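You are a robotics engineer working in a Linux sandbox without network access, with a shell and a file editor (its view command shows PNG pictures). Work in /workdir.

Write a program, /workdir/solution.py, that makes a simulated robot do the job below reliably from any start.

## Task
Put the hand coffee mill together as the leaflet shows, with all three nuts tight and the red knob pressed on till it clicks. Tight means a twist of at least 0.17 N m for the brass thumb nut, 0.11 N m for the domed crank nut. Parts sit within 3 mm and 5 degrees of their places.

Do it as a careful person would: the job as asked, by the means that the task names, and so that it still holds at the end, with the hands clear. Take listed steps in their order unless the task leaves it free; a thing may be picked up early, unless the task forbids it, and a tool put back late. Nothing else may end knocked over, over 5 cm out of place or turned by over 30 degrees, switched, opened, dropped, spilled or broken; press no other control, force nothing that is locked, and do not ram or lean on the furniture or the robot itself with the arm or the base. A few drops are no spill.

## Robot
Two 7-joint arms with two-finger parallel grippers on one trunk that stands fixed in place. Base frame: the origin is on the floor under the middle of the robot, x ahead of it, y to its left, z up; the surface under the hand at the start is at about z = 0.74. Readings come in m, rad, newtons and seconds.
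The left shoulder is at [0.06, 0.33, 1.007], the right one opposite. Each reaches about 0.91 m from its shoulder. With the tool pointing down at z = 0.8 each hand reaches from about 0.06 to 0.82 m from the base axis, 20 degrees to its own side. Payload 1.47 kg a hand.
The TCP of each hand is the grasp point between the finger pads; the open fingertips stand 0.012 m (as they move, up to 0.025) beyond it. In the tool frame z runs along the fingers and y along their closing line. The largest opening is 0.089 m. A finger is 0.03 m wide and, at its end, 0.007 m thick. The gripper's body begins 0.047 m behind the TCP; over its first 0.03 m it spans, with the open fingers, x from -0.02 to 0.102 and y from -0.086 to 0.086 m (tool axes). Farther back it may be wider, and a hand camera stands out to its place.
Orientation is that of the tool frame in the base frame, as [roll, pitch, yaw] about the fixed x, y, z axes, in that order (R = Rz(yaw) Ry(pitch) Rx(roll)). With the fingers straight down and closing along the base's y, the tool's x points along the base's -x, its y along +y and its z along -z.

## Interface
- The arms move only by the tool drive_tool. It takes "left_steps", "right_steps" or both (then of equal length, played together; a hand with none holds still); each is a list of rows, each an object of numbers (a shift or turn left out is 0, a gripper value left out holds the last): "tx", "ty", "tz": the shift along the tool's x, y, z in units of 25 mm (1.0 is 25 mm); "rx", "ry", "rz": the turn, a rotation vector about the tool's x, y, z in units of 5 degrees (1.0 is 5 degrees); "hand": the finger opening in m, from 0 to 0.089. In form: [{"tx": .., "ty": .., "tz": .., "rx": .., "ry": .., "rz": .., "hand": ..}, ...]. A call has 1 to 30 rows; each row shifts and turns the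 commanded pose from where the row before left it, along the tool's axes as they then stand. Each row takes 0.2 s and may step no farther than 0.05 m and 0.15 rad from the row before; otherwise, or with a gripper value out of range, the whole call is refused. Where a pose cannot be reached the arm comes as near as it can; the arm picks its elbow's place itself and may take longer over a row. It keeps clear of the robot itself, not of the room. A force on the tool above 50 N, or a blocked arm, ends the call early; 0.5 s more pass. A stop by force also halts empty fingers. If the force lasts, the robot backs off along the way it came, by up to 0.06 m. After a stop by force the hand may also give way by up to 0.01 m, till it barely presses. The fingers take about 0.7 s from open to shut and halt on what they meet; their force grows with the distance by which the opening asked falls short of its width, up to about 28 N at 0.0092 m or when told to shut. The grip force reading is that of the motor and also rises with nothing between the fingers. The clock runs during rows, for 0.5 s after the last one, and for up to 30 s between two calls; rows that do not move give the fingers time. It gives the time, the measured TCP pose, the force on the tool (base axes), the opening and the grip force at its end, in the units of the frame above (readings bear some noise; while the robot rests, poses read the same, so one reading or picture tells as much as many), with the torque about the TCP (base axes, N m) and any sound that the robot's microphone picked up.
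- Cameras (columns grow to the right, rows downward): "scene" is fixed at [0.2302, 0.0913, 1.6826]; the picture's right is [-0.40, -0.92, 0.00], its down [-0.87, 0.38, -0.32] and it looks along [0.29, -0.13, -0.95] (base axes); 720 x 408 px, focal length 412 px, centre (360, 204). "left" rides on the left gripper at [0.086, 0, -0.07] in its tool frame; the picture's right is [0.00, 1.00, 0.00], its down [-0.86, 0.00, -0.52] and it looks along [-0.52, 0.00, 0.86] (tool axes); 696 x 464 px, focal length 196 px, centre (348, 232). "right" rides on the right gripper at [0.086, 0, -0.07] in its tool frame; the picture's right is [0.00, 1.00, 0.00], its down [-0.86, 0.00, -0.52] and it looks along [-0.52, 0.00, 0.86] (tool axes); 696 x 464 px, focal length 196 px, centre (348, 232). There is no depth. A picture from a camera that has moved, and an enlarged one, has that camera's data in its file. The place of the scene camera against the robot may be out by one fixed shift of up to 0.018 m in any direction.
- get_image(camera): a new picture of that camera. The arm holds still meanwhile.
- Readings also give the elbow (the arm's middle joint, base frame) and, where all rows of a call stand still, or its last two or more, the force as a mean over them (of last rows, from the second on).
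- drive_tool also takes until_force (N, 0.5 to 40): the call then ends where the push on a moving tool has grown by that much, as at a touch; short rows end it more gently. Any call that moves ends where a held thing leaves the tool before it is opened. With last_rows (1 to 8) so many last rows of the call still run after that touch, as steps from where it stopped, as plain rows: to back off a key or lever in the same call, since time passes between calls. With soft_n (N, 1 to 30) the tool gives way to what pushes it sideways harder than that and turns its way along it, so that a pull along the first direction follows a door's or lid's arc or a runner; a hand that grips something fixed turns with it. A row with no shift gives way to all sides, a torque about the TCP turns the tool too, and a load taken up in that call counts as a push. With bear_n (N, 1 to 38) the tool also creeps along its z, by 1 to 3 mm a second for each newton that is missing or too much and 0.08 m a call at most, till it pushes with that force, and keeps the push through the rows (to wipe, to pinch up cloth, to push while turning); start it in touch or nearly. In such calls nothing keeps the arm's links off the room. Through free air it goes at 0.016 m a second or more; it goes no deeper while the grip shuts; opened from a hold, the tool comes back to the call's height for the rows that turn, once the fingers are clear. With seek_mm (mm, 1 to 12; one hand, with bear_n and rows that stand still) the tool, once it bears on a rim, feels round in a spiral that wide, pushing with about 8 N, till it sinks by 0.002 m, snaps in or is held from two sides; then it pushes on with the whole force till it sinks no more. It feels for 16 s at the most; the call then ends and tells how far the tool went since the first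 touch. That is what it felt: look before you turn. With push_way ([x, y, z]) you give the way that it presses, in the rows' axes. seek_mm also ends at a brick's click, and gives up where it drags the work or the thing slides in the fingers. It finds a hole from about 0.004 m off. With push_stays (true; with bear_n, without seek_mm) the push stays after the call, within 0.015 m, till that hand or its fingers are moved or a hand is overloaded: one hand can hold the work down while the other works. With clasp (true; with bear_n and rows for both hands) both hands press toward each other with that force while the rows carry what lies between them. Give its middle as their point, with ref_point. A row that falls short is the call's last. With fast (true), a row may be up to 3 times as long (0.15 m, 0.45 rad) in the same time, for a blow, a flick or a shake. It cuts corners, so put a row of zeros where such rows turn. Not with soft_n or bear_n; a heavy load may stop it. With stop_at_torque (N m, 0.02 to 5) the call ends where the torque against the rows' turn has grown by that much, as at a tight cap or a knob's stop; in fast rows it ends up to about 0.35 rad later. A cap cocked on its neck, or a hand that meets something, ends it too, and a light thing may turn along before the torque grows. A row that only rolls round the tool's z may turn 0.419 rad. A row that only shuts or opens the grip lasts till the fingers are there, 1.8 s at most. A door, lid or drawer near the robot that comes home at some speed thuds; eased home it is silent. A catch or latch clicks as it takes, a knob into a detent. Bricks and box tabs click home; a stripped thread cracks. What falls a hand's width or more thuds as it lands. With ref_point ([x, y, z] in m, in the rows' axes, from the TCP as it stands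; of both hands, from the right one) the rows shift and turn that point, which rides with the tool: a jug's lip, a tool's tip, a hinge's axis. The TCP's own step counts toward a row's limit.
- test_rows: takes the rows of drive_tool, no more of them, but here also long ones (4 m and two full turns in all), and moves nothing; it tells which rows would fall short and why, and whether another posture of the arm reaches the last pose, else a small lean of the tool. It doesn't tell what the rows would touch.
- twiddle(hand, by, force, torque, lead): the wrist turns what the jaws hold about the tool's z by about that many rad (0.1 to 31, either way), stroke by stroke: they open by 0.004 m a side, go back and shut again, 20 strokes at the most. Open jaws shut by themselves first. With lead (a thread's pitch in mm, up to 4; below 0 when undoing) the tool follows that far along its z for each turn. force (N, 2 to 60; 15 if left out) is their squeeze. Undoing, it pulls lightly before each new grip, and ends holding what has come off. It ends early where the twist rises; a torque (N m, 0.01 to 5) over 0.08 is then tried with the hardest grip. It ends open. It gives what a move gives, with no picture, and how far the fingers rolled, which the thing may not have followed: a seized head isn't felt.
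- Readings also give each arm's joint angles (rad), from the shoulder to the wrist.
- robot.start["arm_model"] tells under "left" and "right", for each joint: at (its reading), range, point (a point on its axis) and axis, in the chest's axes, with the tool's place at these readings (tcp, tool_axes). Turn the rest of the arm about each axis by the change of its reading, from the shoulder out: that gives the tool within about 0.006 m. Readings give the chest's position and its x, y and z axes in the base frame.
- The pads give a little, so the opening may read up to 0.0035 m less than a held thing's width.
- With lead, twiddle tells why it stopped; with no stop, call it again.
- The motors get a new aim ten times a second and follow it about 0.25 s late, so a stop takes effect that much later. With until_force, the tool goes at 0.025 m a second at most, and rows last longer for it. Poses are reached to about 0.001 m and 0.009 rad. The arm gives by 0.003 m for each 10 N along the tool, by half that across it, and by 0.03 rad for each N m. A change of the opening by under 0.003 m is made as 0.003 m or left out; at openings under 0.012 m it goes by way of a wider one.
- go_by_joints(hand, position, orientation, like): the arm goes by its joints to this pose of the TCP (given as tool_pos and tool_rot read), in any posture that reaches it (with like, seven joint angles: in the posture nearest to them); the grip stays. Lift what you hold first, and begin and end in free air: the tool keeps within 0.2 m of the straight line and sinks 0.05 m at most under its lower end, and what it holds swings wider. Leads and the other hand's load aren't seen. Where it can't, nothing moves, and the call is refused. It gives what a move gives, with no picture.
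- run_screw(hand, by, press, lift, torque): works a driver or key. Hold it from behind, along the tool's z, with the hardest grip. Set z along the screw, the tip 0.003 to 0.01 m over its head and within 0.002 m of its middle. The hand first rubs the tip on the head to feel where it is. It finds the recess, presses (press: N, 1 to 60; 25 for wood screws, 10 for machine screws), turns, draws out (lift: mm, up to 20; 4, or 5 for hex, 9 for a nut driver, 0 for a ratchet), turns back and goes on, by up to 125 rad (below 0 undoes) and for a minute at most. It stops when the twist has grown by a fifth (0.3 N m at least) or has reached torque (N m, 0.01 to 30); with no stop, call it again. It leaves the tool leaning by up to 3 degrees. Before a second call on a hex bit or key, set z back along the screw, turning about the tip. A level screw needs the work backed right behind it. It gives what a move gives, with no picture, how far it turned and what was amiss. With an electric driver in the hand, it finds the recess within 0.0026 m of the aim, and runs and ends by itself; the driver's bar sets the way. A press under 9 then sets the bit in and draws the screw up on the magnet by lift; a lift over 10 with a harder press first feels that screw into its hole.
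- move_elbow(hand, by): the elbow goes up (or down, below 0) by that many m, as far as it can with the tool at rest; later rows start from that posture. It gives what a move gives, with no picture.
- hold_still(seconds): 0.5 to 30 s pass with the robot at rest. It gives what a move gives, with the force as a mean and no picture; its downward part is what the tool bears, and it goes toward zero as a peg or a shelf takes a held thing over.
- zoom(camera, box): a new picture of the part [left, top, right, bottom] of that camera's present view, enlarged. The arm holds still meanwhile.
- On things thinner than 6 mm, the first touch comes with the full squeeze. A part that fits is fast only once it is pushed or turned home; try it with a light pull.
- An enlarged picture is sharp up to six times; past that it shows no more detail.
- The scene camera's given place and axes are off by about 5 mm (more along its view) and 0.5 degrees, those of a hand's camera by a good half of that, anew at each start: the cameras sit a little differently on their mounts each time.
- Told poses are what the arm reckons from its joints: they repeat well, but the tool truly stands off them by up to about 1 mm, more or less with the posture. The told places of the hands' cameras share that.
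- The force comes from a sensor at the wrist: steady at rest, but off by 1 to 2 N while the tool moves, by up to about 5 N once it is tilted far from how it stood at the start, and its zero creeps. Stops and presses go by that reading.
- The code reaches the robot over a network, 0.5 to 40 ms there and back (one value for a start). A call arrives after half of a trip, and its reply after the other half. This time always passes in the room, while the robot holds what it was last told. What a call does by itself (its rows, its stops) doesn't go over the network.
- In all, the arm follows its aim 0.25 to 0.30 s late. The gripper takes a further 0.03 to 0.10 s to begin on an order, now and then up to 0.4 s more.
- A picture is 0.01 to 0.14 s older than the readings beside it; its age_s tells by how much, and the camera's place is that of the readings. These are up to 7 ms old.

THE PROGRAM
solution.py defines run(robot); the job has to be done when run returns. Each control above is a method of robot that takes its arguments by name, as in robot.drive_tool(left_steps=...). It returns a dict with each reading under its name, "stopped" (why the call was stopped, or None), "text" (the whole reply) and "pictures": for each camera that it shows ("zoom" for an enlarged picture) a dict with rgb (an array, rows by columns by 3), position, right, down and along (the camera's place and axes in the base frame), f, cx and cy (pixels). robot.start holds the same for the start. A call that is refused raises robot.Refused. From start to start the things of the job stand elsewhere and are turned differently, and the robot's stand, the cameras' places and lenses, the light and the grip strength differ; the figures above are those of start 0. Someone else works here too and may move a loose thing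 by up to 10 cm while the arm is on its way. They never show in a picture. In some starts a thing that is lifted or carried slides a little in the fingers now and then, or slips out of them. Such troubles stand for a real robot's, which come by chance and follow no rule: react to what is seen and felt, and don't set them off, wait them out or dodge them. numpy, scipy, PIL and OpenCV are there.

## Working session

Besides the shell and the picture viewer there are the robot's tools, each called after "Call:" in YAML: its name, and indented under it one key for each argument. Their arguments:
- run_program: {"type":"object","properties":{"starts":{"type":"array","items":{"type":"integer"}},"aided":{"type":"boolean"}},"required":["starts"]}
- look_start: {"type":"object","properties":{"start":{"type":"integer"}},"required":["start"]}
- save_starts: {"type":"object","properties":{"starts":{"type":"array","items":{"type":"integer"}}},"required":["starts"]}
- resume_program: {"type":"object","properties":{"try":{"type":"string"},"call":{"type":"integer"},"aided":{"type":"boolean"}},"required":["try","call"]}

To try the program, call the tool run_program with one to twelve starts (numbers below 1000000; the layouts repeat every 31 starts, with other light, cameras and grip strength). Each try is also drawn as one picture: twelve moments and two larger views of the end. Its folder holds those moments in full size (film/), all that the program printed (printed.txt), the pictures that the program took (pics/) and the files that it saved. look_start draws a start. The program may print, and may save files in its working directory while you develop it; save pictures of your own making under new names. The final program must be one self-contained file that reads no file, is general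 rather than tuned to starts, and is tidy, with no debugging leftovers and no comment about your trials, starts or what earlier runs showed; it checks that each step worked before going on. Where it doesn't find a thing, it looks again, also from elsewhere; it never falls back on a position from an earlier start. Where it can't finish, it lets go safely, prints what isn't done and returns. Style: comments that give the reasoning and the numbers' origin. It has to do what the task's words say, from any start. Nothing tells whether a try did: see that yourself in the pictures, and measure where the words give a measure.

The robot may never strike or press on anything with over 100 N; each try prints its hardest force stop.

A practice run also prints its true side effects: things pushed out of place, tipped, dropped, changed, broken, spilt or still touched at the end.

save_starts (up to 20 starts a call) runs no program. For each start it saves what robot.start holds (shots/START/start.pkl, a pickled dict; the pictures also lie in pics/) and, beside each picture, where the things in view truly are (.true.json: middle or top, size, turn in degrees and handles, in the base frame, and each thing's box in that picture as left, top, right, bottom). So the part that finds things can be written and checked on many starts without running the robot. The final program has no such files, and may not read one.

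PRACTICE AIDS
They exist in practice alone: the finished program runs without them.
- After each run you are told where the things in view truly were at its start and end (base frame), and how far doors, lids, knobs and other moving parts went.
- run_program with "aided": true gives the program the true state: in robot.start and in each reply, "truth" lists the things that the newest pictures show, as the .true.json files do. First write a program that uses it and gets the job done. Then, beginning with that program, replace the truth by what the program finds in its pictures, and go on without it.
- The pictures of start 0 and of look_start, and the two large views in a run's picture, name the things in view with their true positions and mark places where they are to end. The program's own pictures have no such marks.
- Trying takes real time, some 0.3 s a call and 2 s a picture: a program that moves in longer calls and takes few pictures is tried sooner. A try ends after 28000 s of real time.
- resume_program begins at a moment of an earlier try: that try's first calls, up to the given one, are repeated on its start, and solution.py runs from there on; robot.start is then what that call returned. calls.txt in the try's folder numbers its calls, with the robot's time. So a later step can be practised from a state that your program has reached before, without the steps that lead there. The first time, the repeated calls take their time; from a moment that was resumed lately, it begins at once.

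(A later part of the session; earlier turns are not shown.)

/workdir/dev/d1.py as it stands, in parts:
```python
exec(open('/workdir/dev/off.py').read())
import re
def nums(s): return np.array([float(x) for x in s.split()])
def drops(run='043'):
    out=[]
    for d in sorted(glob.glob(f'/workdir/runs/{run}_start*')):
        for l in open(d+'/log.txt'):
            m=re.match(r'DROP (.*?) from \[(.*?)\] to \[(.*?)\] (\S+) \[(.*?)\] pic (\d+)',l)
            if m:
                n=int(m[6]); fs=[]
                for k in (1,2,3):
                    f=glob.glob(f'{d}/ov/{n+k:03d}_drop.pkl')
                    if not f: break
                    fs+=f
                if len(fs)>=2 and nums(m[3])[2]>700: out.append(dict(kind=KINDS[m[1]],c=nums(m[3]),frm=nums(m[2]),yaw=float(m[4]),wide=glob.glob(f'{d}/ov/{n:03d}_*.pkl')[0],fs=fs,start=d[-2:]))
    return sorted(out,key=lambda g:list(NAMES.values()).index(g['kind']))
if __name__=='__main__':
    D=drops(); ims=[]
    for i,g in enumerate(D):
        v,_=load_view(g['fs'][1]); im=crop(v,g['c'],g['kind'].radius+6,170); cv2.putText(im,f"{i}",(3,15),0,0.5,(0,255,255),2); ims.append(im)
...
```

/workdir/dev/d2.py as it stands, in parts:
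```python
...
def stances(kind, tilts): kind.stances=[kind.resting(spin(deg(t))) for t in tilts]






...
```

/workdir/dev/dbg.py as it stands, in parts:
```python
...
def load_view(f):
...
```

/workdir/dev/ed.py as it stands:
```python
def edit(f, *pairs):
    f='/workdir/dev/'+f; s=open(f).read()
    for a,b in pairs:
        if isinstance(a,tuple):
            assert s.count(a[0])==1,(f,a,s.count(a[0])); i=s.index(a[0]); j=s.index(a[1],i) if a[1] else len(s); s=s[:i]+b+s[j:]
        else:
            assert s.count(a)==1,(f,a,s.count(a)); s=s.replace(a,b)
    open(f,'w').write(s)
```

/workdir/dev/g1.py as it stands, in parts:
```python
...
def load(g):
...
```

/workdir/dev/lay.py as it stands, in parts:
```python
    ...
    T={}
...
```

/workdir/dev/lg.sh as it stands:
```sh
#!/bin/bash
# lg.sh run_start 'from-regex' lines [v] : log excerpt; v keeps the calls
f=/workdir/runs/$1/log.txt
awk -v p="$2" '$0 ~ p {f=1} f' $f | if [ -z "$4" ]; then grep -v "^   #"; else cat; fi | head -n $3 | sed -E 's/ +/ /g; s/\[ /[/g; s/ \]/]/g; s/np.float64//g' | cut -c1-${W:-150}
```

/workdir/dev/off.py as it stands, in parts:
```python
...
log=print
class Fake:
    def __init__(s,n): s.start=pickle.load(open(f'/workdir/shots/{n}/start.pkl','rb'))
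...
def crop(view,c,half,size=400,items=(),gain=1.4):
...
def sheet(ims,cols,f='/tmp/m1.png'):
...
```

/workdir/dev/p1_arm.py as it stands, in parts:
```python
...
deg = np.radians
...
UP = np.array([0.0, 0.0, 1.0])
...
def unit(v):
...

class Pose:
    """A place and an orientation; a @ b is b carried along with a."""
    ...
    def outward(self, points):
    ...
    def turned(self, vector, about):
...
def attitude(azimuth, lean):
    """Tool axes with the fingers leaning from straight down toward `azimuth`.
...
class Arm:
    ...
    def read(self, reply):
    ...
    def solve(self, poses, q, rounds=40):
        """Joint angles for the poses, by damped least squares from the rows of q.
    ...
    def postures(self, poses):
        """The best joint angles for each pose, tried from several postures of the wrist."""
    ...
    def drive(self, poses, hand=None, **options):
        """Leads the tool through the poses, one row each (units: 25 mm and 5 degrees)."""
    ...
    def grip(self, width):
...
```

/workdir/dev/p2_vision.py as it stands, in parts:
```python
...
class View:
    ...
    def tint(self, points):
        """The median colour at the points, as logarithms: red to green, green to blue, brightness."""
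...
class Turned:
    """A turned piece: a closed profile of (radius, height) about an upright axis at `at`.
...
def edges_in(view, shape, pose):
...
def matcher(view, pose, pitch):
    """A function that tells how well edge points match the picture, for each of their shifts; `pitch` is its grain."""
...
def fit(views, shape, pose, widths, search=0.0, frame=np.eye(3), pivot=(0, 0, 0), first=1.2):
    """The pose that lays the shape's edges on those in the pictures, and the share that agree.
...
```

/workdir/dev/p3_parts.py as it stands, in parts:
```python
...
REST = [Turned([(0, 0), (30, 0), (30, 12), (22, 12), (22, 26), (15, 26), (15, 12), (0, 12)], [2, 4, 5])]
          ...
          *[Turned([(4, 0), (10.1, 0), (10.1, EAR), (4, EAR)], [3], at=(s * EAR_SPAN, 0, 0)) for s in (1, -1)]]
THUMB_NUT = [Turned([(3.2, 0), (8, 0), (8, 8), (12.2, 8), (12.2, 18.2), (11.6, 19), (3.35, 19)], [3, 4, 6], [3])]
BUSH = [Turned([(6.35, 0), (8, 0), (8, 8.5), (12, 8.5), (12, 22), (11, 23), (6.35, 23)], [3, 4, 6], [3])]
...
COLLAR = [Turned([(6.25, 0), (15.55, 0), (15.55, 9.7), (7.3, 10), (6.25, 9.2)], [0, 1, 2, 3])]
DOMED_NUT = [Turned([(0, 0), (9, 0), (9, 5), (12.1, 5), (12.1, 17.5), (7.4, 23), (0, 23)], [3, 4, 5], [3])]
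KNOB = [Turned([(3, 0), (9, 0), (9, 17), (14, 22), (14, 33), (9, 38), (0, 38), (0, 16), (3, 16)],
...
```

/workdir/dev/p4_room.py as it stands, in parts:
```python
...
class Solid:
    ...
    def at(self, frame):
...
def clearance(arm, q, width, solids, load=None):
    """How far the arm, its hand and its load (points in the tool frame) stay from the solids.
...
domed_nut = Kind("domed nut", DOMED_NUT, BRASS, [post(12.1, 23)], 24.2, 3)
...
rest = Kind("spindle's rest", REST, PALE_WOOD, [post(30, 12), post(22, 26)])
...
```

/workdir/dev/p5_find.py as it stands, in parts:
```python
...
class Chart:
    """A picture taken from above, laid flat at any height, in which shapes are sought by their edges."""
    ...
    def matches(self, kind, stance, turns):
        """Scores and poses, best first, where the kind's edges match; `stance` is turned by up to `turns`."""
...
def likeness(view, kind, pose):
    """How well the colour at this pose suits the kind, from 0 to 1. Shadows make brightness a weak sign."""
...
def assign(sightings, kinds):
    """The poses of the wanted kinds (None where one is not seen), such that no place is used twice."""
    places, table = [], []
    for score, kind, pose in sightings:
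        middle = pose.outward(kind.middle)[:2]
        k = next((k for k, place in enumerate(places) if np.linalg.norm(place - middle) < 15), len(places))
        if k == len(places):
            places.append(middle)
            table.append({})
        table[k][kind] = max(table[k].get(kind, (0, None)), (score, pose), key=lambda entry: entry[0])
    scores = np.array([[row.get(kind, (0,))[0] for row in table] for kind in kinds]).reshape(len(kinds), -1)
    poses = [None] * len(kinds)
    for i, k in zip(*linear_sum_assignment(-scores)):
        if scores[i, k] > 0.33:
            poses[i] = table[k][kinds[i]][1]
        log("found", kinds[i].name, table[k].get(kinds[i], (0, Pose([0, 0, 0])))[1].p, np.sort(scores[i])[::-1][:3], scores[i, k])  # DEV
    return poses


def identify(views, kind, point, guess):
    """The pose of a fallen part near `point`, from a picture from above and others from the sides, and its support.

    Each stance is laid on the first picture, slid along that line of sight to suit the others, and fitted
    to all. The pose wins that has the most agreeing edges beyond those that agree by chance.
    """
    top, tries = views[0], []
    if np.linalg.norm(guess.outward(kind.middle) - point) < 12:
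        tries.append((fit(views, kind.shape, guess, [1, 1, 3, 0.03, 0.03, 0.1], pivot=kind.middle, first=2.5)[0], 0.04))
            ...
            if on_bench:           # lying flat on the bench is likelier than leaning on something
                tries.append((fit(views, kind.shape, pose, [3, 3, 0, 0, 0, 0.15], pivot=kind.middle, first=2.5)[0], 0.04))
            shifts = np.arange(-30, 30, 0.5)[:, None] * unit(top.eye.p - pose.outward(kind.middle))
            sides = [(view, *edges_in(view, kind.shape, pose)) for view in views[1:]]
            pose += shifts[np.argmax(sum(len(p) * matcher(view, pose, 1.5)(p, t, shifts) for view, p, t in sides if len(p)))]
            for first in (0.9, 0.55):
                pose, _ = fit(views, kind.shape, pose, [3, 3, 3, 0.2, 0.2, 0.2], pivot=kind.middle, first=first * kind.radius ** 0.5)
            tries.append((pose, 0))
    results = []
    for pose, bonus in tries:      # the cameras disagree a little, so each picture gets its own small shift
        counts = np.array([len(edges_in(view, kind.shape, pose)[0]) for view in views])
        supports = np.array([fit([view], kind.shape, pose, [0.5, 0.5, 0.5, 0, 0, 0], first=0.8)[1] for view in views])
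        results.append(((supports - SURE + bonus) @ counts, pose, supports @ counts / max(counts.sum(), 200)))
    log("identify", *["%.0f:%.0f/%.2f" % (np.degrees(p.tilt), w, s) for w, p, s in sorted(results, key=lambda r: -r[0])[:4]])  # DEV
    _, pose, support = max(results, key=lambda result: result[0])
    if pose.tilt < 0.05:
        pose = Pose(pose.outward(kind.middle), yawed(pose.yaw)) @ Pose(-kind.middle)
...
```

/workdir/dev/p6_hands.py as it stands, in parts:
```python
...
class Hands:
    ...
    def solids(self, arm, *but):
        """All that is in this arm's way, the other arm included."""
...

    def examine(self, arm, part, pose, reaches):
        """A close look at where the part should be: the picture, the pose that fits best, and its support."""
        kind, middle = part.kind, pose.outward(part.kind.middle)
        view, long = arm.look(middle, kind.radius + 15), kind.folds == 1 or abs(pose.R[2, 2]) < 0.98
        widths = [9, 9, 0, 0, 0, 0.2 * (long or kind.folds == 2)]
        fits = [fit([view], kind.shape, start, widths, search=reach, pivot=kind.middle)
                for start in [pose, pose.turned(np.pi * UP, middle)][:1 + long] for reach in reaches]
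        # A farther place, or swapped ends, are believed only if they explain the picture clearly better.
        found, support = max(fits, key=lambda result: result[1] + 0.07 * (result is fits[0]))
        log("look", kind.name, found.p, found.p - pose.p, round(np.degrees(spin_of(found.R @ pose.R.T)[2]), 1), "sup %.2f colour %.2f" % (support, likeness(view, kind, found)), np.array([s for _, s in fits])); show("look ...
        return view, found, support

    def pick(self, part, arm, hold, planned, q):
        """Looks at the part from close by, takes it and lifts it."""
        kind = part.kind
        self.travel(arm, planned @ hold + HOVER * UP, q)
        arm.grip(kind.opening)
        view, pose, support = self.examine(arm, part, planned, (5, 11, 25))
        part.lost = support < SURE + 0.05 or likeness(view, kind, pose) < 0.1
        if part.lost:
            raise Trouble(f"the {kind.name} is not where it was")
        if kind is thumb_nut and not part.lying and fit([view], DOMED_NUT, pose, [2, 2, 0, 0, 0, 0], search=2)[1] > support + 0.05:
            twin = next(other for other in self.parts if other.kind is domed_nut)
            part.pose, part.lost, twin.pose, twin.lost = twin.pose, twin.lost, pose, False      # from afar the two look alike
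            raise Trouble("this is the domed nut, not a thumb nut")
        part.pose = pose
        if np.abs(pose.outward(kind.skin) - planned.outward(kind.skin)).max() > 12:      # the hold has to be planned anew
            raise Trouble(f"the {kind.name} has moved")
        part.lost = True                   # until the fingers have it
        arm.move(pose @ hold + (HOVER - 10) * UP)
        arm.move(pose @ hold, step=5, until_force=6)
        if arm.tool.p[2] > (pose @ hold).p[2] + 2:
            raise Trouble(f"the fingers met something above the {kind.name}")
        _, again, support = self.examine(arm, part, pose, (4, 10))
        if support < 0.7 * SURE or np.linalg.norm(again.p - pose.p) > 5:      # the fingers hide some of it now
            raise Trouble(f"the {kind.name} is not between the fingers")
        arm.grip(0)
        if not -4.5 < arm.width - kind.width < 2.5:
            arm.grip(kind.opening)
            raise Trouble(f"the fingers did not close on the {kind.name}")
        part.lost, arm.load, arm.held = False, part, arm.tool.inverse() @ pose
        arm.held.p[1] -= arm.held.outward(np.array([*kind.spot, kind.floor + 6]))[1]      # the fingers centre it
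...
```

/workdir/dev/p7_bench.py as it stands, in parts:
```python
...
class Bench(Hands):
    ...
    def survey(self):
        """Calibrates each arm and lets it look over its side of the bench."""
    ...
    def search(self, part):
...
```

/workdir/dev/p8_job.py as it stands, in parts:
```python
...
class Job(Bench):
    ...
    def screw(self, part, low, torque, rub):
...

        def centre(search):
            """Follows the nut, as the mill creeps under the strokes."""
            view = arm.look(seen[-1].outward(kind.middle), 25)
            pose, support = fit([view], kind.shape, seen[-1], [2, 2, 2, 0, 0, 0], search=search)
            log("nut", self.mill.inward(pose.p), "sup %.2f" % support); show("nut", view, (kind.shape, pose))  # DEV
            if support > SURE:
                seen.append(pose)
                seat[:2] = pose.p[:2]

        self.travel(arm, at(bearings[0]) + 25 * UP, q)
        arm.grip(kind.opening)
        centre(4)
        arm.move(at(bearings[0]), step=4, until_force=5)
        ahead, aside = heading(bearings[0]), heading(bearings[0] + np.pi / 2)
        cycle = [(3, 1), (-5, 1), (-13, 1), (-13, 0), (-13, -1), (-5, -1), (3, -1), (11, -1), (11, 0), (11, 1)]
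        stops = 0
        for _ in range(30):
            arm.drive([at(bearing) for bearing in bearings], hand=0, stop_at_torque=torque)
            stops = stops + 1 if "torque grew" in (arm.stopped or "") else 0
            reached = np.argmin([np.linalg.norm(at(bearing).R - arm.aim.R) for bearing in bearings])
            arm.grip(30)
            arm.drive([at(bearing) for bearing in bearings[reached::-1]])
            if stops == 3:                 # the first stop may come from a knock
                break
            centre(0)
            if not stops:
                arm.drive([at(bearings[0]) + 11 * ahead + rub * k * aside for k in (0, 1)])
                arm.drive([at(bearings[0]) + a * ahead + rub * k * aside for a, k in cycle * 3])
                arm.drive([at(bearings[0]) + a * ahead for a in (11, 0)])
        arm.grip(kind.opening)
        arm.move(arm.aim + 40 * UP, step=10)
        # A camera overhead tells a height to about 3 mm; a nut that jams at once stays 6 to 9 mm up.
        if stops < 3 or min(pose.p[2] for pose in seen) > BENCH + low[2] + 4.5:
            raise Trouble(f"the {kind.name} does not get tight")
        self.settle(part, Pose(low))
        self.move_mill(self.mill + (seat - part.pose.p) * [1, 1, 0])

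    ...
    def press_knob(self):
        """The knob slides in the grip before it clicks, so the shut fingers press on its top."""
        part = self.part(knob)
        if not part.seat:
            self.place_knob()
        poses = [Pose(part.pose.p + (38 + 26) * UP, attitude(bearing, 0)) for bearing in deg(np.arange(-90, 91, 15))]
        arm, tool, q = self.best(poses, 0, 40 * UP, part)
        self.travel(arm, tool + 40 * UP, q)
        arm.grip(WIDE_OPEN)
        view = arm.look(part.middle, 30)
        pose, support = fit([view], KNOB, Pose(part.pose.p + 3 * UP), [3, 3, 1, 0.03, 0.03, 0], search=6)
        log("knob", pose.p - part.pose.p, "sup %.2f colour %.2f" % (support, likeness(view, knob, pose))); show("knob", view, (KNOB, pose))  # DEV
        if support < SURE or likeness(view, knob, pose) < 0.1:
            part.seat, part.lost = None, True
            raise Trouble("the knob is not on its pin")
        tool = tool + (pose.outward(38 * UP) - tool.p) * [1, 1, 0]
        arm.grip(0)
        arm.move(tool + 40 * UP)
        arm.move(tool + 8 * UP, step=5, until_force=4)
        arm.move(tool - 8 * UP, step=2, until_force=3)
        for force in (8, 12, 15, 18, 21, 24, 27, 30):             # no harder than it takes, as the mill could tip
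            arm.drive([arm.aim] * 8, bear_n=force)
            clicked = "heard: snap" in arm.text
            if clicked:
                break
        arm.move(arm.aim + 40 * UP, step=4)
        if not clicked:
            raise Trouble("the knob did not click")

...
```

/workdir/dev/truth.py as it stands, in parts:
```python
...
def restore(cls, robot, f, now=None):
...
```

View /tmp/m1.png

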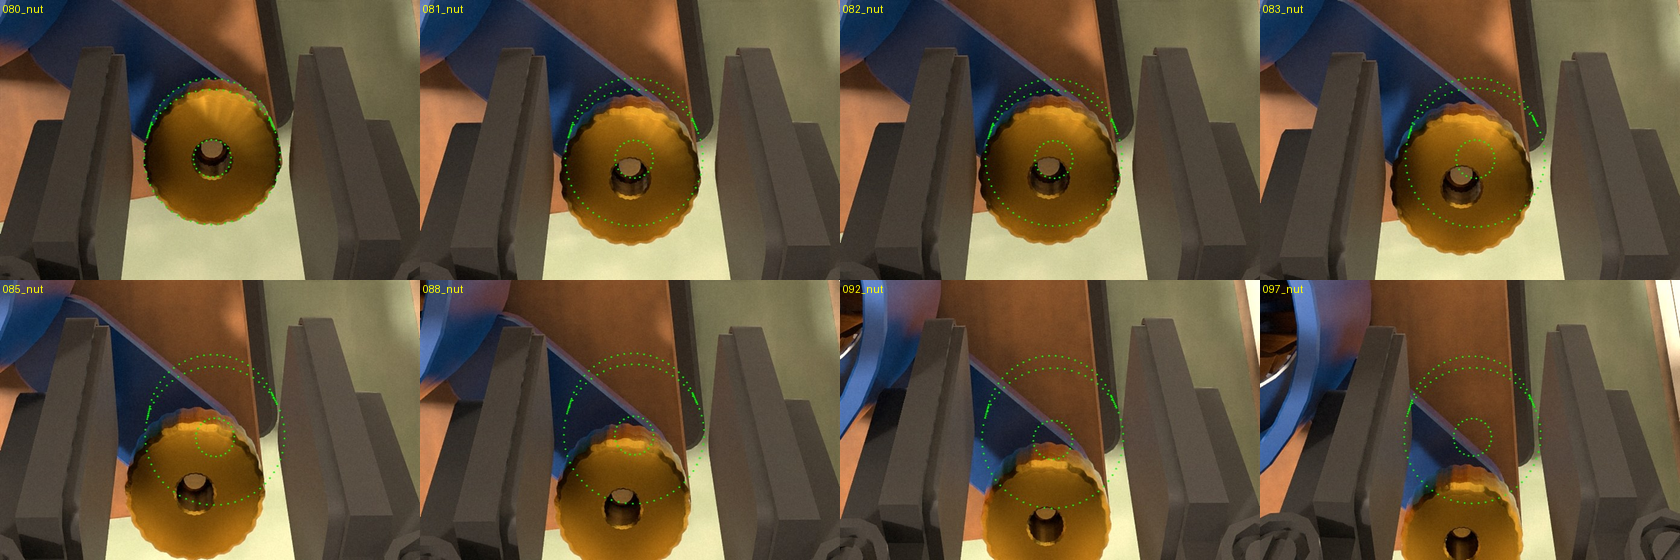

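```bash
cd /workdir/runs; grep "^found.*nut\|^look thumb\|^look domed\|^plan thumb" 046_start93/log.txt | cut -c1-150; grep "^found" 046_*/log.txt | awk '{s=$NF; if (s<0.5) print}' | cut -c1-150;  W=170 ../dev/lg.sh 046_start100 '== tighten the domed' 70 | grep -v "^ T [^d]" | grep -v "^mill?\|^plan\|^search" | head -40
```

```text
found thumb nut [544.68  39.36 740.  ] [0.7  0.69 0.52] 0.701513642601454
found thumb nut [ 491.68 -142.59  740.  ] [0.7  0.69 0.52] 0.6891009339262653
found domed nut [545.33  39.23 740.  ] [0.62 0.6  0.55] 0.5499413683047512
plan thumb nut 6.1 ('right', 30, -7)
look thumb nut [545.85  40.11 740.  ] [ 1.16  0.75 -0.  ] -0.0 sup 0.80 colour 0.79 [0.8  0.82 0.82]
look thumb nut [545.64  40.42 740.  ] [-0.21  0.3   0.  ] 0.0 sup 0.76 colour 0.81 [0.76 0.76]
plan thumb nut 4.5 ('right', 30, 157)
look thumb nut [ 490.56 -141.65  740.  ] [-1.12  0.94 -0.  ] -0.0 sup 0.61 colour 0.99 [0.61 0.63 0.63]
look thumb nut [ 490.28 -141.77  740.  ] [-0.28 -0.13 -0.  ] 0.0 sup 0.66 colour 0.95 [0.66 0.62]
look domed nut [540.26  35.22 740.  ] [-5.07 -4.01 -0.  ] 0.0 sup 0.09 colour 0.00 [0.09 0.12 0.07]
046_start100/log.txt:found ring burr [ 551.85 -260.75  740.  ] [0.44 0.27 0.26] 0.43790993760837904
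046_start100/log.txt:found knob [ 470.98 -356.04  753.28] [0.36 0.2  0.  ] 0.35656805447565443
046_start100/log.txt:found spindle's rest [ 792.71 -340.96  740.  ] [0.42 0.26 0.23] 0.42387510199112544
046_start102/log.txt:found domed nut [ 390.47 -271.55  740.  ] [0.64 0.58 0.52] 0.4376084792039477
046_start102/log.txt:found spindle's rest [ 715.16 -280.25  740.  ] [0.42 0.25 0.25] 0.41745261392154265
046_start104/log.txt:found spindle's rest [ 809.76 -277.97  740.  ] [0.32 0.26 0.22] 0.3164441260390164
046_start108/log.txt:found spindle's rest [ 743.57 -160.77  740.  ] [0.4  0.26 0.16] 0.3983892489760459
046_start93/log.txt:found spindle's rest [ 743.28 -239.58  740.  ] [0.35 0.28 0.28] 0.3522822923526633
046_start94/log.txt:found spindle's rest [ 792.61 -187.94  740.  ] [0.43 0.25 0.21] 0.43333748808609013
046_start97/log.txt:found spindle's rest [ 792.36 -141.26  740.  ] [0.42 0.25 0.22] 0.4232040846448066
== tighten the domed nut call 581 clock 1130.5 real 2443 cpu 286
look domed nut [425.94 -165.19 740.] [-2.77 0.16 0.] -0.0 sup 0.78 colour 0.95 [0.78 0.78 0.78]
look domed nut [425.89 -165.06 740.] [-0.05 0.13 0.] 0.0 sup 0.80 colour 0.95 [0.8 0.8]
 T domed crank nut [422. -122. 751.] -15.0 [25. 25. 23.]
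TROUBLE tighten the domed nut the domed nut slipped out of the fingers
identify 180:194/0.68 179:186/0.71 176:172/0.66 0:99/0.51
inspect domed nut [423.35 -122.57 751.52] tilt 180 sup 0.68 colour 0.97
== tighten the domed nut call 603 clock 1165.2 real 2494 cpu 302
look domed nut [424.49 -121.41 763.02] [1.12 1.17 -0.] -0.0 sup 0.62 colour 0.72 [0.62 0.61 0.6]
look domed nut [425.01 -120.9 763.02] [0.52 0.51 -0.] 0.0 sup 0.54 colour 0.83 [0.54 0.54]
 T domed crank nut [422. -123. 811.] -15.0 [25. 25. 23.]
gauge domed nut [1.75 -0.04 -0.72] [-0. 0. -0.] sup [0.71 0.79 0.77 0.7] 
 T domed crank nut [419. -75. 824.] 104.0 [25. 25. 23.]
 T domed crank nut [419. -74. 774.] 104.0 [25. 25. 23.]
 T domed crank nut [419. -75. 755.] 104.0 [25. 25. 23.]
 T domed crank nut [424. -70. 752.] 89.0 [25. 25. 23.]
identify 95:140/0.54 84:110/0.54 90:91/0.43 90:84/0.46
inspect domed nut [425.86 -70.09 752.38] tilt 95 sup 0.54 colour 0.98
look domed nut [414.66 -69.88 753.32] [0.26 0.59 -0.] -0.3 sup 0.67 colour 0.97 [0.67 0.58 0.68 0.66 0.56 0.56]
look domed nut [438.19 -69.18 753.32] [23.53 0.69 -0.] -179.3 sup 0.66 colour 0.92 [0.48 0.56 0.65 0.66]
TROUBLE tighten the domed nut the domed nut is not between the fingers
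identify 95:157/0.53 86:129/0.59 94:128/0.52 90:94/0.48
inspect domed nut [425.6 -69.61 752.36] tilt 95 sup 0.53 colour 0.98
== tighten the domed nut call 646 clock 1249.8 real 2621 cpu 336
look domed nut [414.56 -69.67 753.27] [0.42 0.25 -0.] -0.6 sup 0.66 colour 0.97 [0.66 0.61 0.57 0.68 0.67 0.58]
look domed nut [438.37 -69.29 753.27] [23.81 0.38 -0.] -179.1 sup 0.63 colour 0.92 [0.51 0.47 0.63 0.61]
TROUBLE tighten the domed nut the domed nut is not between the fingers
identify 94:147/0.52 85:129/0.59 93:116/0.51 166:92/0.47
inspect domed nut [425.71 -69.91 752.19] tilt 94 sup 0.52 colour 0.97
== tighten the domed nut call 666 clock 1288.2 real 2680 cpu 357
look domed nut [414.4 -69.65 752.92] [0.16 0.64 -0.] -0.8 sup 0.71 colour 0.96 [0.71 0.74 0.7 0.68 0.69 0.63]
look domed nut [437.55 -68.55 752.92] [23.15 1.11 -0.] -177.3 sup 0.65 colour 0.92 [0.57 0.57 0.65 0.57]
TROUBLE tighten the domed nut the domed nut is not between the fingers
identify 94:144/0.51 94:129/0.52 84:113/0.55 90:80/0.41
inspect domed nut [425.9 -69.9 752.29] tilt 94 sup 0.51 colour 0.97
== tighten the domed nut call 686 clock 1327.3 real 2740 cpu 376
look domed nut [414.39 -69.95 753.13] [-0.04 0.27 -0.] -0.2 sup 0.65 colour 0.97 [0.65 0.55 0.7 0.66 0.66 0.61]
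look domed nut [437.62 -69.27 753.13] [23.23 0.68 0.] -179.0 sup 0.62 colour 0.92 [0.45 0.43 0.57 0.62]
TROUBLE tighten the domed nut the domed nut is not between the fingers
identify 94:157/0.53 85:127/0.58 95:121/0.51 163:82/0.45
```

```bash
cd /workdir/dev; cat > /tmp/r1.py <<'EOF'
exec(open('/workdir/dev/off.py').read())
import re
ims=[]
for d in sorted(glob.glob('/workdir/runs/046_*')):
    l=[l for l in open(d+'/log.txt') if l.startswith("found spindle's rest")][0]; p=Pose([float(x) for x in re.search(r'\[(.*?)\]',l)[1].split()])
    for f in sorted(glob.glob(d+'/ov/*survey.pkl'))[:1]:
        v,_=load_view(f); q,s=fit([v],REST,p,[3,3,0,0,0,0],first=2.5)
        m=[(round(float(m),2)) for m,pp in Chart(v).matches(rest,rest.stances[0],0) if np.linalg.norm(pp.p-p.p)<6]
        print(d[-8:],'match',m,'sup %.2f col %.2f'%(s,likeness(v,rest,q)),v.tint(q.outward(rest.flesh))-v.wood)
        ims.append(crop(v,p.p+20*UP,50,300,[(REST,q)]))
fs=sorted(glob.glob('/workdir/runs/046_start100/ov/*insp.pkl'))[-15:-12]
for f in fs:
    v,P=load_view(f); ims.append(crop(v,P[0].outward(domed_nut.middle),22,300,[(DOMED_NUT,P[0])]))
ims.append(crop(v,P[0].outward(domed_nut.middle),22,300))
sheet(ims,4)
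EOF
python3 /tmp/r1.py; grep "T domed" ../runs/046_start100/log.txt | tail -22 | head -12
```

```text
start100 match [0.39] sup 0.48 col 1.00 [-0.11 -0.04  0.43]
start102 match [0.39, 0.34] sup 0.60 col 0.87 [-0.09  0.03  0.24]
start104 match [0.28] sup 0.47 col 0.87 [-0.1   0.02  0.2 ]
start108 match [0.36] sup 0.55 col 0.93 [-0.1   0.01  0.32]
_start93 match [0.35] sup 0.45 col 0.91 [-0.09  0.01  0.26]
_start94 match [0.41] sup 0.50 col 0.96 [-0.1   0.    0.41]
_start97 match [0.38] sup 0.47 col 1.00 [-0.12 -0.05  0.45]
_start98 match [0.47] sup 0.56 col 0.98 [-0.11 -0.03  0.38]
   T domed crank nut [ 714. -155.  926.] 140.0 [25. 25. 23.]
   T domed crank nut [ 714. -153.  926.] 92.0 [25. 25. 23.]
   T domed crank nut [ 714. -155.  926.] 92.0 [25. 25. 23.]
   T domed crank nut [ 715. -153.  927.] 93.0 [25. 25. 23.]
   T domed crank nut [ 713. -155.  926.] -103.0 [25. 25. 23.]
   T domed crank nut [ 715. -154.  926.] -151.0 [25. 25. 23.]
   T domed crank nut [ 715. -152.  926.] -149.0 [25. 25. 23.]
   T domed crank nut [ 714. -155.  925.] 47.0 [25. 25. 23.]
   T domed crank nut [ 715. -152.  925.] 1.0 [25. 25. 23.]
   T domed crank nut [ 714. -155.  924.] -172.0 [25. 25. 23.]
   T domed crank nut [ 715. -153.  924.] 141.0 [25. 25. 23.]
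   T domed crank nut [ 714. -155.  923.] -42.0 [25. 25. 23.]
```

View /tmp/m1.png

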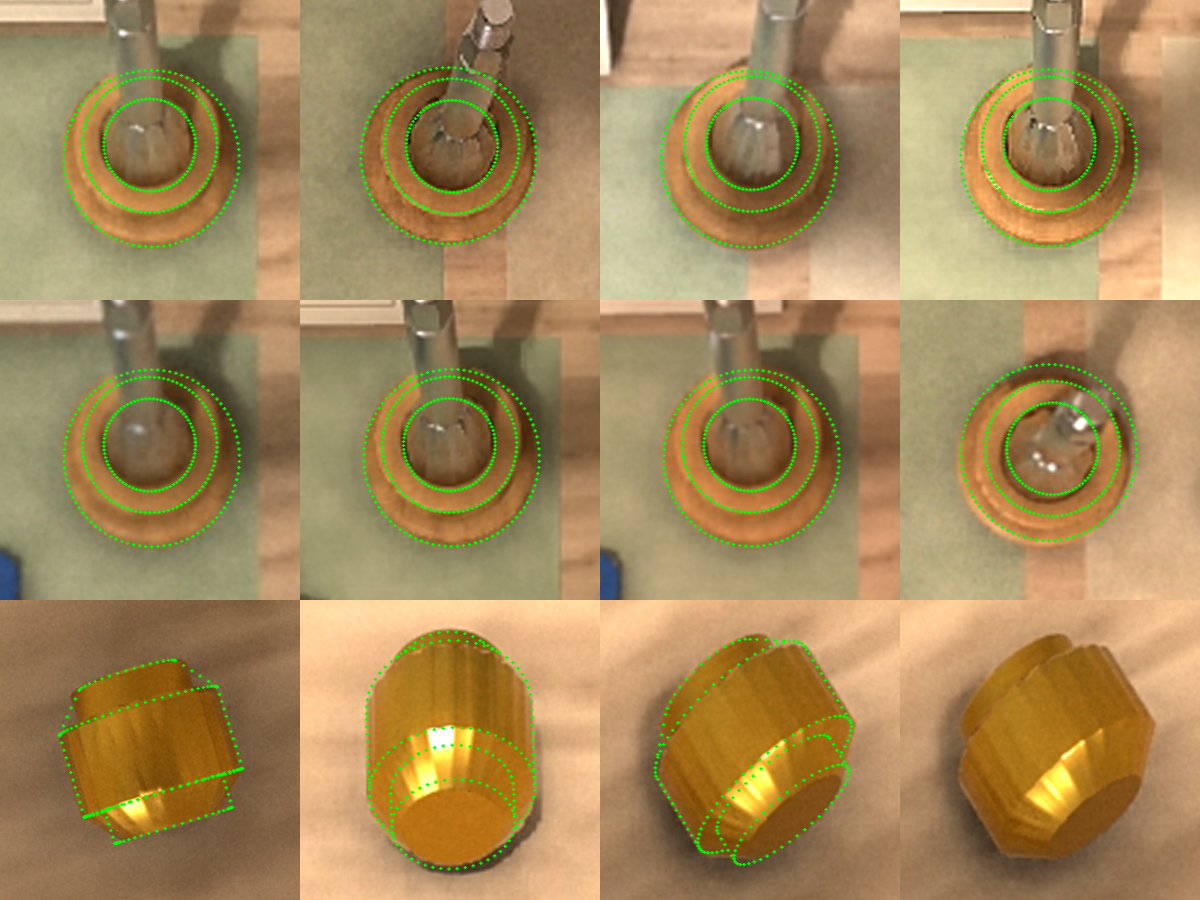

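```bash
cd /workdir/dev; cat > /tmp/r2.py <<'EOF'
exec(open('/workdir/dev/d1.py').read().split("if __name__")[0])
fs=sorted(glob.glob('/workdir/runs/046_start100/ov/*insp.pkl'))[-15:-12]
vs=[load_view(f) for f in fs]; P=vs[0][1][0]; vs=[v for v,_ in vs]
m=P.outward(domed_nut.middle); P=P.turned(np.pi*UP,m); P=P.turned(unit(np.cross(UP,P.R[:,2]))*deg(-10),m)
P,s=fit(vs,DOMED_NUT,P,[3,3,3,.2,.2,.2],pivot=domed_nut.middle,first=2); print(np.degrees(P.tilt),s)
ims=[crop(v,m,17,450,[(DOMED_NUT,P)]) for v in vs]
g=drops()[62]; v2=[load_view(f)[0] for f in g['fs']]; log=lambda *a:None
P2,s=identify(v2,domed_nut,g['c'],Pose([0,0,0])); P2,s=fit(v2,DOMED_NUT,P2-4*UP,[3,3,3,.2,.2,.2],pivot=domed_nut.middle,first=2); print(np.degrees(P2.tilt),s)
ims+=[crop(v,g['c'],17,450,[(DOMED_NUT,P2)]) for v in v2]
sheet(ims,3)
EOF
python3 /tmp/r2.py
```

```text
84.93223373379905 0.5209189
84.1944003995836 0.5977074
```

View /tmp/m1.png

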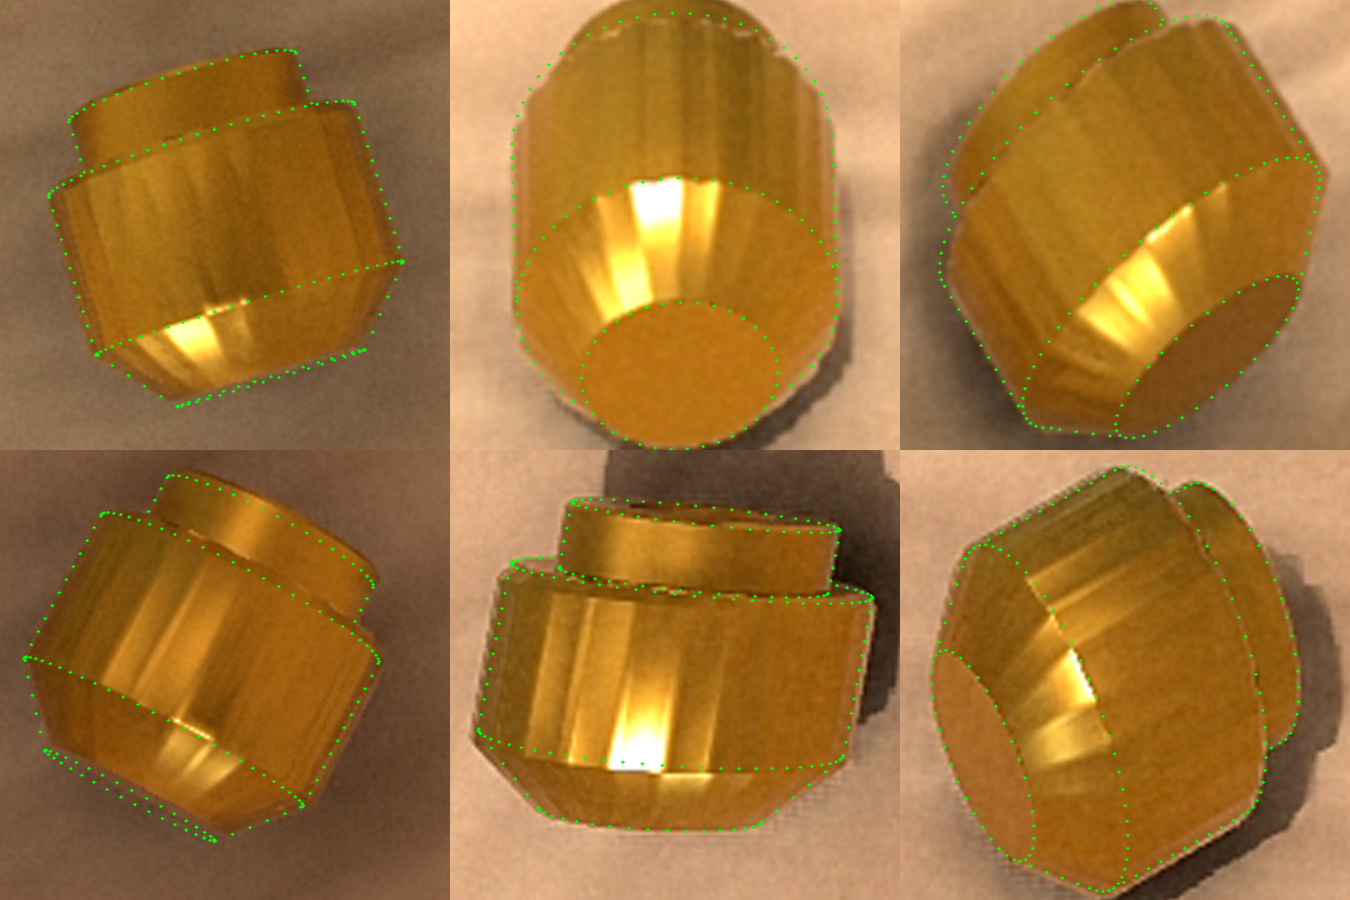

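```bash
cd /workdir/dev; cat > /tmp/r3.py <<'EOF'
exec(open('/workdir/dev/d1.py').read().split("if __name__")[0])
log=lambda *a:None
D=drops(); which=sys.argv[1]
def case(i,kind):
    g=D[i]; v=[load_view(f)[0] for f in g['fs']]; return v,identify(v,kind,g['c'],Pose([0,0,0]))[0]
if which=='domed':
    kind=domed_nut
    fs=sorted(glob.glob('/workdir/runs/046_start100/ov/*insp.pkl'))[-15:-12]
    vs=[load_view(f) for f in fs]; P=vs[0][1][0]; vs=[v for v,_ in vs]
    m=P.outward(kind.middle); P=P.turned(np.pi*UP,m); P=P.turned(unit(np.cross(UP,P.R[:,2]))*deg(-10),m)
    C=[(vs,P)]+[case(i,kind) for i in (62,63,64,66,67)]
    x=np.array([9,5,11.8,12.3,17.5,7.4,22.8,3.5]); mk=lambda x:[Turned([(x[7],14),(x[7],0),(x[0],0),(x[0],x[1]),(x[2],x[1]),(x[3],x[4]),(x[5],x[6]),(0,x[6]),(0,14)],[4,5,6],[4])]
else:
    kind=thumb_nut; C=[case(i,kind) for i in (57,59,60,61)]
    x=np.array([3.2,8,8,12.2,12.2,18.2,11.6,19,3.35]); mk=lambda x:[Turned([(x[0],0),(x[1],0),(x[1],x[2]),(x[3],x[2]),(x[4],x[5]),(x[6],x[7]),(x[8],x[7])],[3,4,6],[3])]
def refit(x):
    sh=mk(x); out=[]
    for vs,P in C:
        P,_=fit(vs,sh,P,[2,2,3,.05,.05,.05],pivot=kind.middle,first=1.5); out+=[(v,fit([v],sh,P,[.5,.5,.5,0,0,0],first=.8)[0]) for v in vs]
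    return out
for it in range(3):
    V_=refit(x); M=[matcher(v,P,0.3) for v,P in V_]
    sc=lambda x:np.mean([m(*edges_in(v,mk(x),P),np.zeros((1,3)))[0] for m,(v,P) in zip(M,V_)])
    for j in range(len(x)):
        c=[x+d*np.eye(len(x))[j] for d in (0,-.4,-.15,.15,.4)]; s=[sc(y) for y in c]; x=c[int(np.argmax(s))]
    print(which,x,max(s),flush=True)
EOF
(python3 /tmp/r3.py domed > /tmp/a.txt 2>&1 & python3 /tmp/r3.py thumb > /tmp/b.txt 2>&1; wait); cat /tmp/a.txt /tmp/b.txt
```

```text
domed [ 9.    5.   11.8  12.3  17.5   7.4  22.65  3.9 ] 0.5873829597532673
domed [ 9.    4.85 11.8  12.3  17.5   7.25 22.65  4.3 ] 0.5932610676946449
domed [ 8.85  4.85 11.8  12.3  17.5   7.25 22.65  4.45] 0.6034896783471237
thumb [ 3.35  7.85  8.4  12.2  12.05 18.35 11.6  18.85  3.2 ] 0.6667179687894028
thumb [ 3.35  7.7   8.25 12.2  11.9  18.75 11.2  18.7   3.2 ] 0.6833080249711015
thumb [ 3.35  7.7   8.65 12.2  11.9  18.75 11.05 18.85  3.2 ] 0.6996858972311087
```

```bash
cd /workdir/dev; cat > /tmp/e.py <<'EOF'
from ed import edit
edit('p3_parts.py',
 ("DOMED_NUT = [Turned([(0, 0), (9, 0), (9, 5), (12.1, 5), (12.1, 17.5), (7.4, 23), (0, 23)], [3, 4, 5], [3])]",
  "DOMED_NUT = [Turned([(4.3, 0), (8.9, 0), (8.9, 4.9), (11.8, 4.9), (12.25, 17.5), (7.3, 22.7), (0, 22.7), (0, 14), (4.3, 14)],\n                    [3, 4, 5], [3])]"),
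 ("[(3.2, 0), (8, 0), (8, 8), (12.2, 8), (12.2, 18.2), (11.6, 19), (3.35, 19)]", "[(3.3, 0), (7.8, 0), (7.8, 8.3), (12.2, 8.3), (12.1, 18.3), (11.5, 18.9), (3.3, 18.9)]"))
EOF
PYTHONPATH=/workdir/dev python3 /tmp/e.py; cat > /tmp/r4.py <<'EOF'
exec(open('/workdir/dev/d1.py').read().split("if __name__")[0].replace("exec(open('/workdir/dev/off.py').read())","exec(open('/workdir/dev/off.py').read())"))
src=open('/workdir/dev/p5_find.py').read(); src=src[src.index('def identify'):src.index('    results = []')]+'    return tries\n'; exec(src)
D=drops(); C=[]
fs=sorted(glob.glob('/workdir/runs/046_start100/ov/*insp.pkl'))
for k in (-15,-12,-9):
    vs=[load_view(f) for f in fs[k:k+3]]; P=vs[0][1][0]; C.append(('r100',domed_nut,[v for v,_ in vs],P.outward(domed_nut.middle)))
C+=[(i,D[i]['kind'],[load_view(f)[0] for f in D[i]['fs']],D[i]['c']) for i in (62,65,60,58,59,64,66,63,57,33,34,46,49,8,10,12,20)]
for name,kind,views,c in C[int(sys.argv[1])::2]:
    R=[]
    for pose,bonus in identify(views,kind,c+[1,1,0],Pose([0,0,0])):
        a=b=n=0
        for v in views:
            p,s=fit([v],kind.shape,pose,[.5,.5,.5,0,0,0],first=.8); E=edges_in(v,kind.shape,p); k=len(E[0])
            if k>12: a+=(s-.3+bonus)*k; b+=(matcher(v,p,.4)(*E,np.zeros((1,3)))[0])*k; n+=k
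        R.append((a,b,n,pose))
    def top(key):
        S=sorted(R,key=lambda r:-key(r)); o=[r for r in S if r[3].R[:,2]@S[0][3].R[:,2]<.5][0]
        return '%3.0f:%.2f/%3.0f:%.2f'%(np.degrees(S[0][3].tilt),key(S[0]),np.degrees(o[3].tilt),key(o))
    print(name,kind.name[:5],top(lambda r:r[0]/100),'|',top(lambda r:(r[1]-.2*r[2])/100),'|',top(lambda r:(r[1]-.3*r[2])/100),'|',top(lambda r:r[1]/max(r[2],200)),flush=True)
EOF
(python3 /tmp/r4.py 0 > /tmp/a.txt 2>&1 & python3 /tmp/r4.py 1 > /tmp/b.txt 2>&1; wait); cat /tmp/a.txt /tmp/b.txt
```

```text
r100 domed  85:1.83/ 94:1.03 |  85:1.97/ 94:1.26 |  85:1.52/ 94:0.61 |  85:0.64/ 10:0.44
r100 domed  86:1.59/ 95:0.91 |  86:1.89/ 95:1.15 |  86:1.44/ 95:0.51 |  86:0.62/ 20:0.40
65 domed  90:0.93/155:0.78 |  86:0.49/ 29:0.44 |  29:0.11/ 86:0.09 |  29:0.33/ 86:0.32
58 thumb 146:1.37/ 25:0.63 | 144:2.96/ 33:1.26 | 144:2.36/ 33:0.80 | 144:0.69/ 33:0.48
64 domed 180:2.01/  0:0.84 | 178:2.74/  8:1.66 | 178:2.14/  8:1.24 | 178:0.66/  8:0.59
63 domed   0:1.50/171:0.45 |   0:2.13/171:1.34 |   0:1.74/171:0.71 |   0:0.75/171:0.41
33 bush  90:1.47/ 90:0.17 |  92:2.11/ 90:0.75 |  92:1.47/ 91:0.16 |  92:0.53/ 91:0.33
46 colla   0:0.97/ 90:-0.34 |   3:2.28/ 91:0.18 |   3:1.82/ 91:-0.31 |   3:0.70/ 91:0.24
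8 ring    0:2.55/180:1.73 |   0:2.51/180:1.07 |   0:1.83/180:0.32 |   0:0.57/180:0.34
12 ring    0:2.67/180:1.89 |   1:3.48/180:1.66 |   1:2.80/180:0.93 |   1:0.71/180:0.43
r100 domed  84:1.59/ 94:1.07 |  84:1.87/ 94:1.29 |  84:1.41/ 94:0.65 |  84:0.61/ 10:0.42
62 domed  84:1.52/151:1.14 |  84:2.00/ 94:1.24 |  84:1.47/ 94:0.64 |  84:0.57/ 34:0.45
60 thumb  90:1.50/ 90:0.71 |  90:2.47/ 90:0.89 |  90:1.96/ 90:0.40 |  90:0.68/ 90:0.38
59 thumb 180:1.78/  3:1.25 | 180:2.97/  4:1.93 | 180:2.44/  4:1.54 | 180:0.76/  3:0.71
66 domed 180:2.17/  3:0.91 | 178:3.18/ 11:1.99 | 178:2.54/ 11:1.57 | 178:0.70/  3:0.68
57 thumb   0:1.56/180:0.58 |   0:2.10/171:1.10 |   0:1.75/171:0.51 |   0:0.81/171:0.38
34 bush 180:1.09/  5:0.39 | 180:0.99/  5:0.74 | 180:0.42/  5:0.32 |   5:0.38/180:0.37
49 colla  90:1.75/ 90:1.54 |  90:2.75/ 90:2.38 |  90:2.21/ 90:1.93 |  90:0.73/ 90:0.71
10 ring    0:2.07/178:1.38 |   0:2.20/178:0.98 |   0:1.52/178:0.23 |   0:0.52/178:0.33
20 spind  95:2.36/ 95:0.38 |  95:1.25/ 95:-0.15 |  95:0.37/  0:-0.68 |  95:0.34/ 95:0.18
```

```bash
cd /workdir/dev; cat > /tmp/e.py <<'EOF'
from ed import edit
edit('p5_find.py', ("    for score, kind, pose in sightings:\n", "    for score, kind, pose in sorted(sightings, key=lambda sighting: -sighting[0]):\n"),
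  ("scores[i, k] > 0.33", "scores[i, k] > 0.28"))
edit('p6_hands.py',
 ("    def examine(self, arm, part, pose, reaches):", "    def examine(self, arm, part, pose, reaches, swap):"),
 ("[:1 + long] for reach", "[:1 + (long and swap)] for reach"),
 ("(5, 11, 25))", "(5, 11, 25), swap=True)"), ("(4, 10))", "(4, 10), swap=False)"))
edit('p8_job.py',
 ("        def centre(search):", "        def centre():"), ("search=search)", "search=6)"), ("        centre(4)\n", "        centre()\n"),
 (("        stops = 0\n        for _ in range(30):", "            if not stops:"), '''        # The arm follows a good row late, so even a short stroke is cut into ten rows or more.
        bearings, stops = np.linspace(bearings[0], bearings[-1], max(len(bearings), 10)), []
        for _ in range(30):
            arm.drive([at(bearing) for bearing in bearings], hand=0, stop_at_torque=torque)
            stops.append("torque grew" in (arm.stopped or ""))
            reached = np.argmin([np.linalg.norm(at(bearing).R - arm.aim.R) for bearing in bearings])
            arm.grip(30)
            arm.drive([at(bearing) for bearing in bearings[reached::-1]])
            centre()
            if sum(stops[-4:]) == 3:       # a single stop may come from a knock
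                break
'''),
 ("            if not stops:", "            if not any(stops[-2:]):"),
 ("if stops < 3 or", "if sum(stops[-4:]) < 3 or"))
EOF
PYTHONPATH=/workdir/dev python3 /tmp/e.py; ls ../runs/046_start108/state*; cat > /tmp/k1.py <<'EOF'
exec(open('/workdir/dev/off.py').read())
def offline(f):
    d=pickle.load(open(f,'rb')); r=Fake(0); r.start=d['start']; job,step=restore(Job,r,f)
    for a in job.arms:
        a.tool=a.aim; a.q=a.postures([a.aim])[0][0]
    return job
EOF
cat /tmp/k1.py | tail -5 >> off.py; cat > /tmp/k2.py <<'EOF'
exec(open('/workdir/dev/off.py').read())
job=offline(sorted(glob.glob('/workdir/runs/046_start108/state*'))[-1] if 0 else '/workdir/runs/046_start108/'+sys.argv[1])
part=job.part(knob); print(part.pose.p,job.mill.p,job.helper)
poses = [Pose(part.pose.p + (38 + 26) * UP, attitude(bearing, 0)) for bearing in deg(np.arange(-90, 91, 15))]
for arm in job.arms:
    q,m=arm.postures(poses); q2,m2=arm.solve([p+40*UP for p in poses],q,rounds=16); print(arm.side,m,m2); print(q[6])
    for s in job.solids(arm,part):
        c=clearance(arm,q,0,[s])
        if c.min()<3: print(s.pose.p,s.half,c.round())
EOF
python3 /tmp/k2.py $(ls ../runs/046_start108 | grep state | sort -t_ -k2 -n | tail -1)
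```

```text
../runs/046_start108/state_0.pkl
../runs/046_start108/state_109.pkl
../runs/046_start108/state_129.pkl
../runs/046_start108/state_152.pkl
../runs/046_start108/state_227.pkl
../runs/046_start108/state_309.pkl
../runs/046_start108/state_330.pkl
../runs/046_start108/state_350.pkl
../runs/046_start108/state_370.pkl
../runs/046_start108/state_39.pkl
../runs/046_start108/state_393.pkl
../runs/046_start108/state_487.pkl
../runs/046_start108/state_527.pkl
../runs/046_start108/state_531.pkl
../runs/046_start108/state_535.pkl
../runs/046_start108/state_539.pkl
../runs/046_start108/state_543.pkl
../runs/046_start108/state_547.pkl
../runs/046_start108/state_76.pkl
../runs/046_start108/state_84.pklTraceback (most recent call last):
  File "/tmp/k2.py", line 2, in <module>
    job=offline(sorted(glob.glob('/workdir/runs/046_start108/state*'))[-1] if 0 else '/workdir/runs/046_start108/'+sys.argv[1])
  File "<string>", line 43, in offline
  File "<string>", line 2050, in restore
  File "<string>", line 2002, in __init__
AttributeError: 'Fake' object has no attribute 'Refused'
```

```bash
cd /workdir/dev; sed -i 's/^class Fake:/class Fake:\n    Refused=KeyError/' off.py; python3 /tmp/k2.py state_547.pkl
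```

```text
[664.92 -14.29 909.5 ] [668.22  64.58 740.  ] None
left [0. 0. 0. 0. 0. 0. 0. 0. 0. 0. 0. 0. 0.] [0. 0. 0. 0. 0. 0. 0. 0. 0. 0. 0. 0. 0.]
[ 0.52  0.82  0.    0.85 -0.    1.47  0.52]
right [0.03 0.03 0.03 0.03 0.03 0.03 0.03 0.03 0.03 0.03 0.03 0.03 0.03] [0. 0. 0. 0. 0. 0. 0. 0. 0. 0. 0. 0. 0.]
[ 0.48  0.91  0.    0.67 -0.    1.56  0.48]
```

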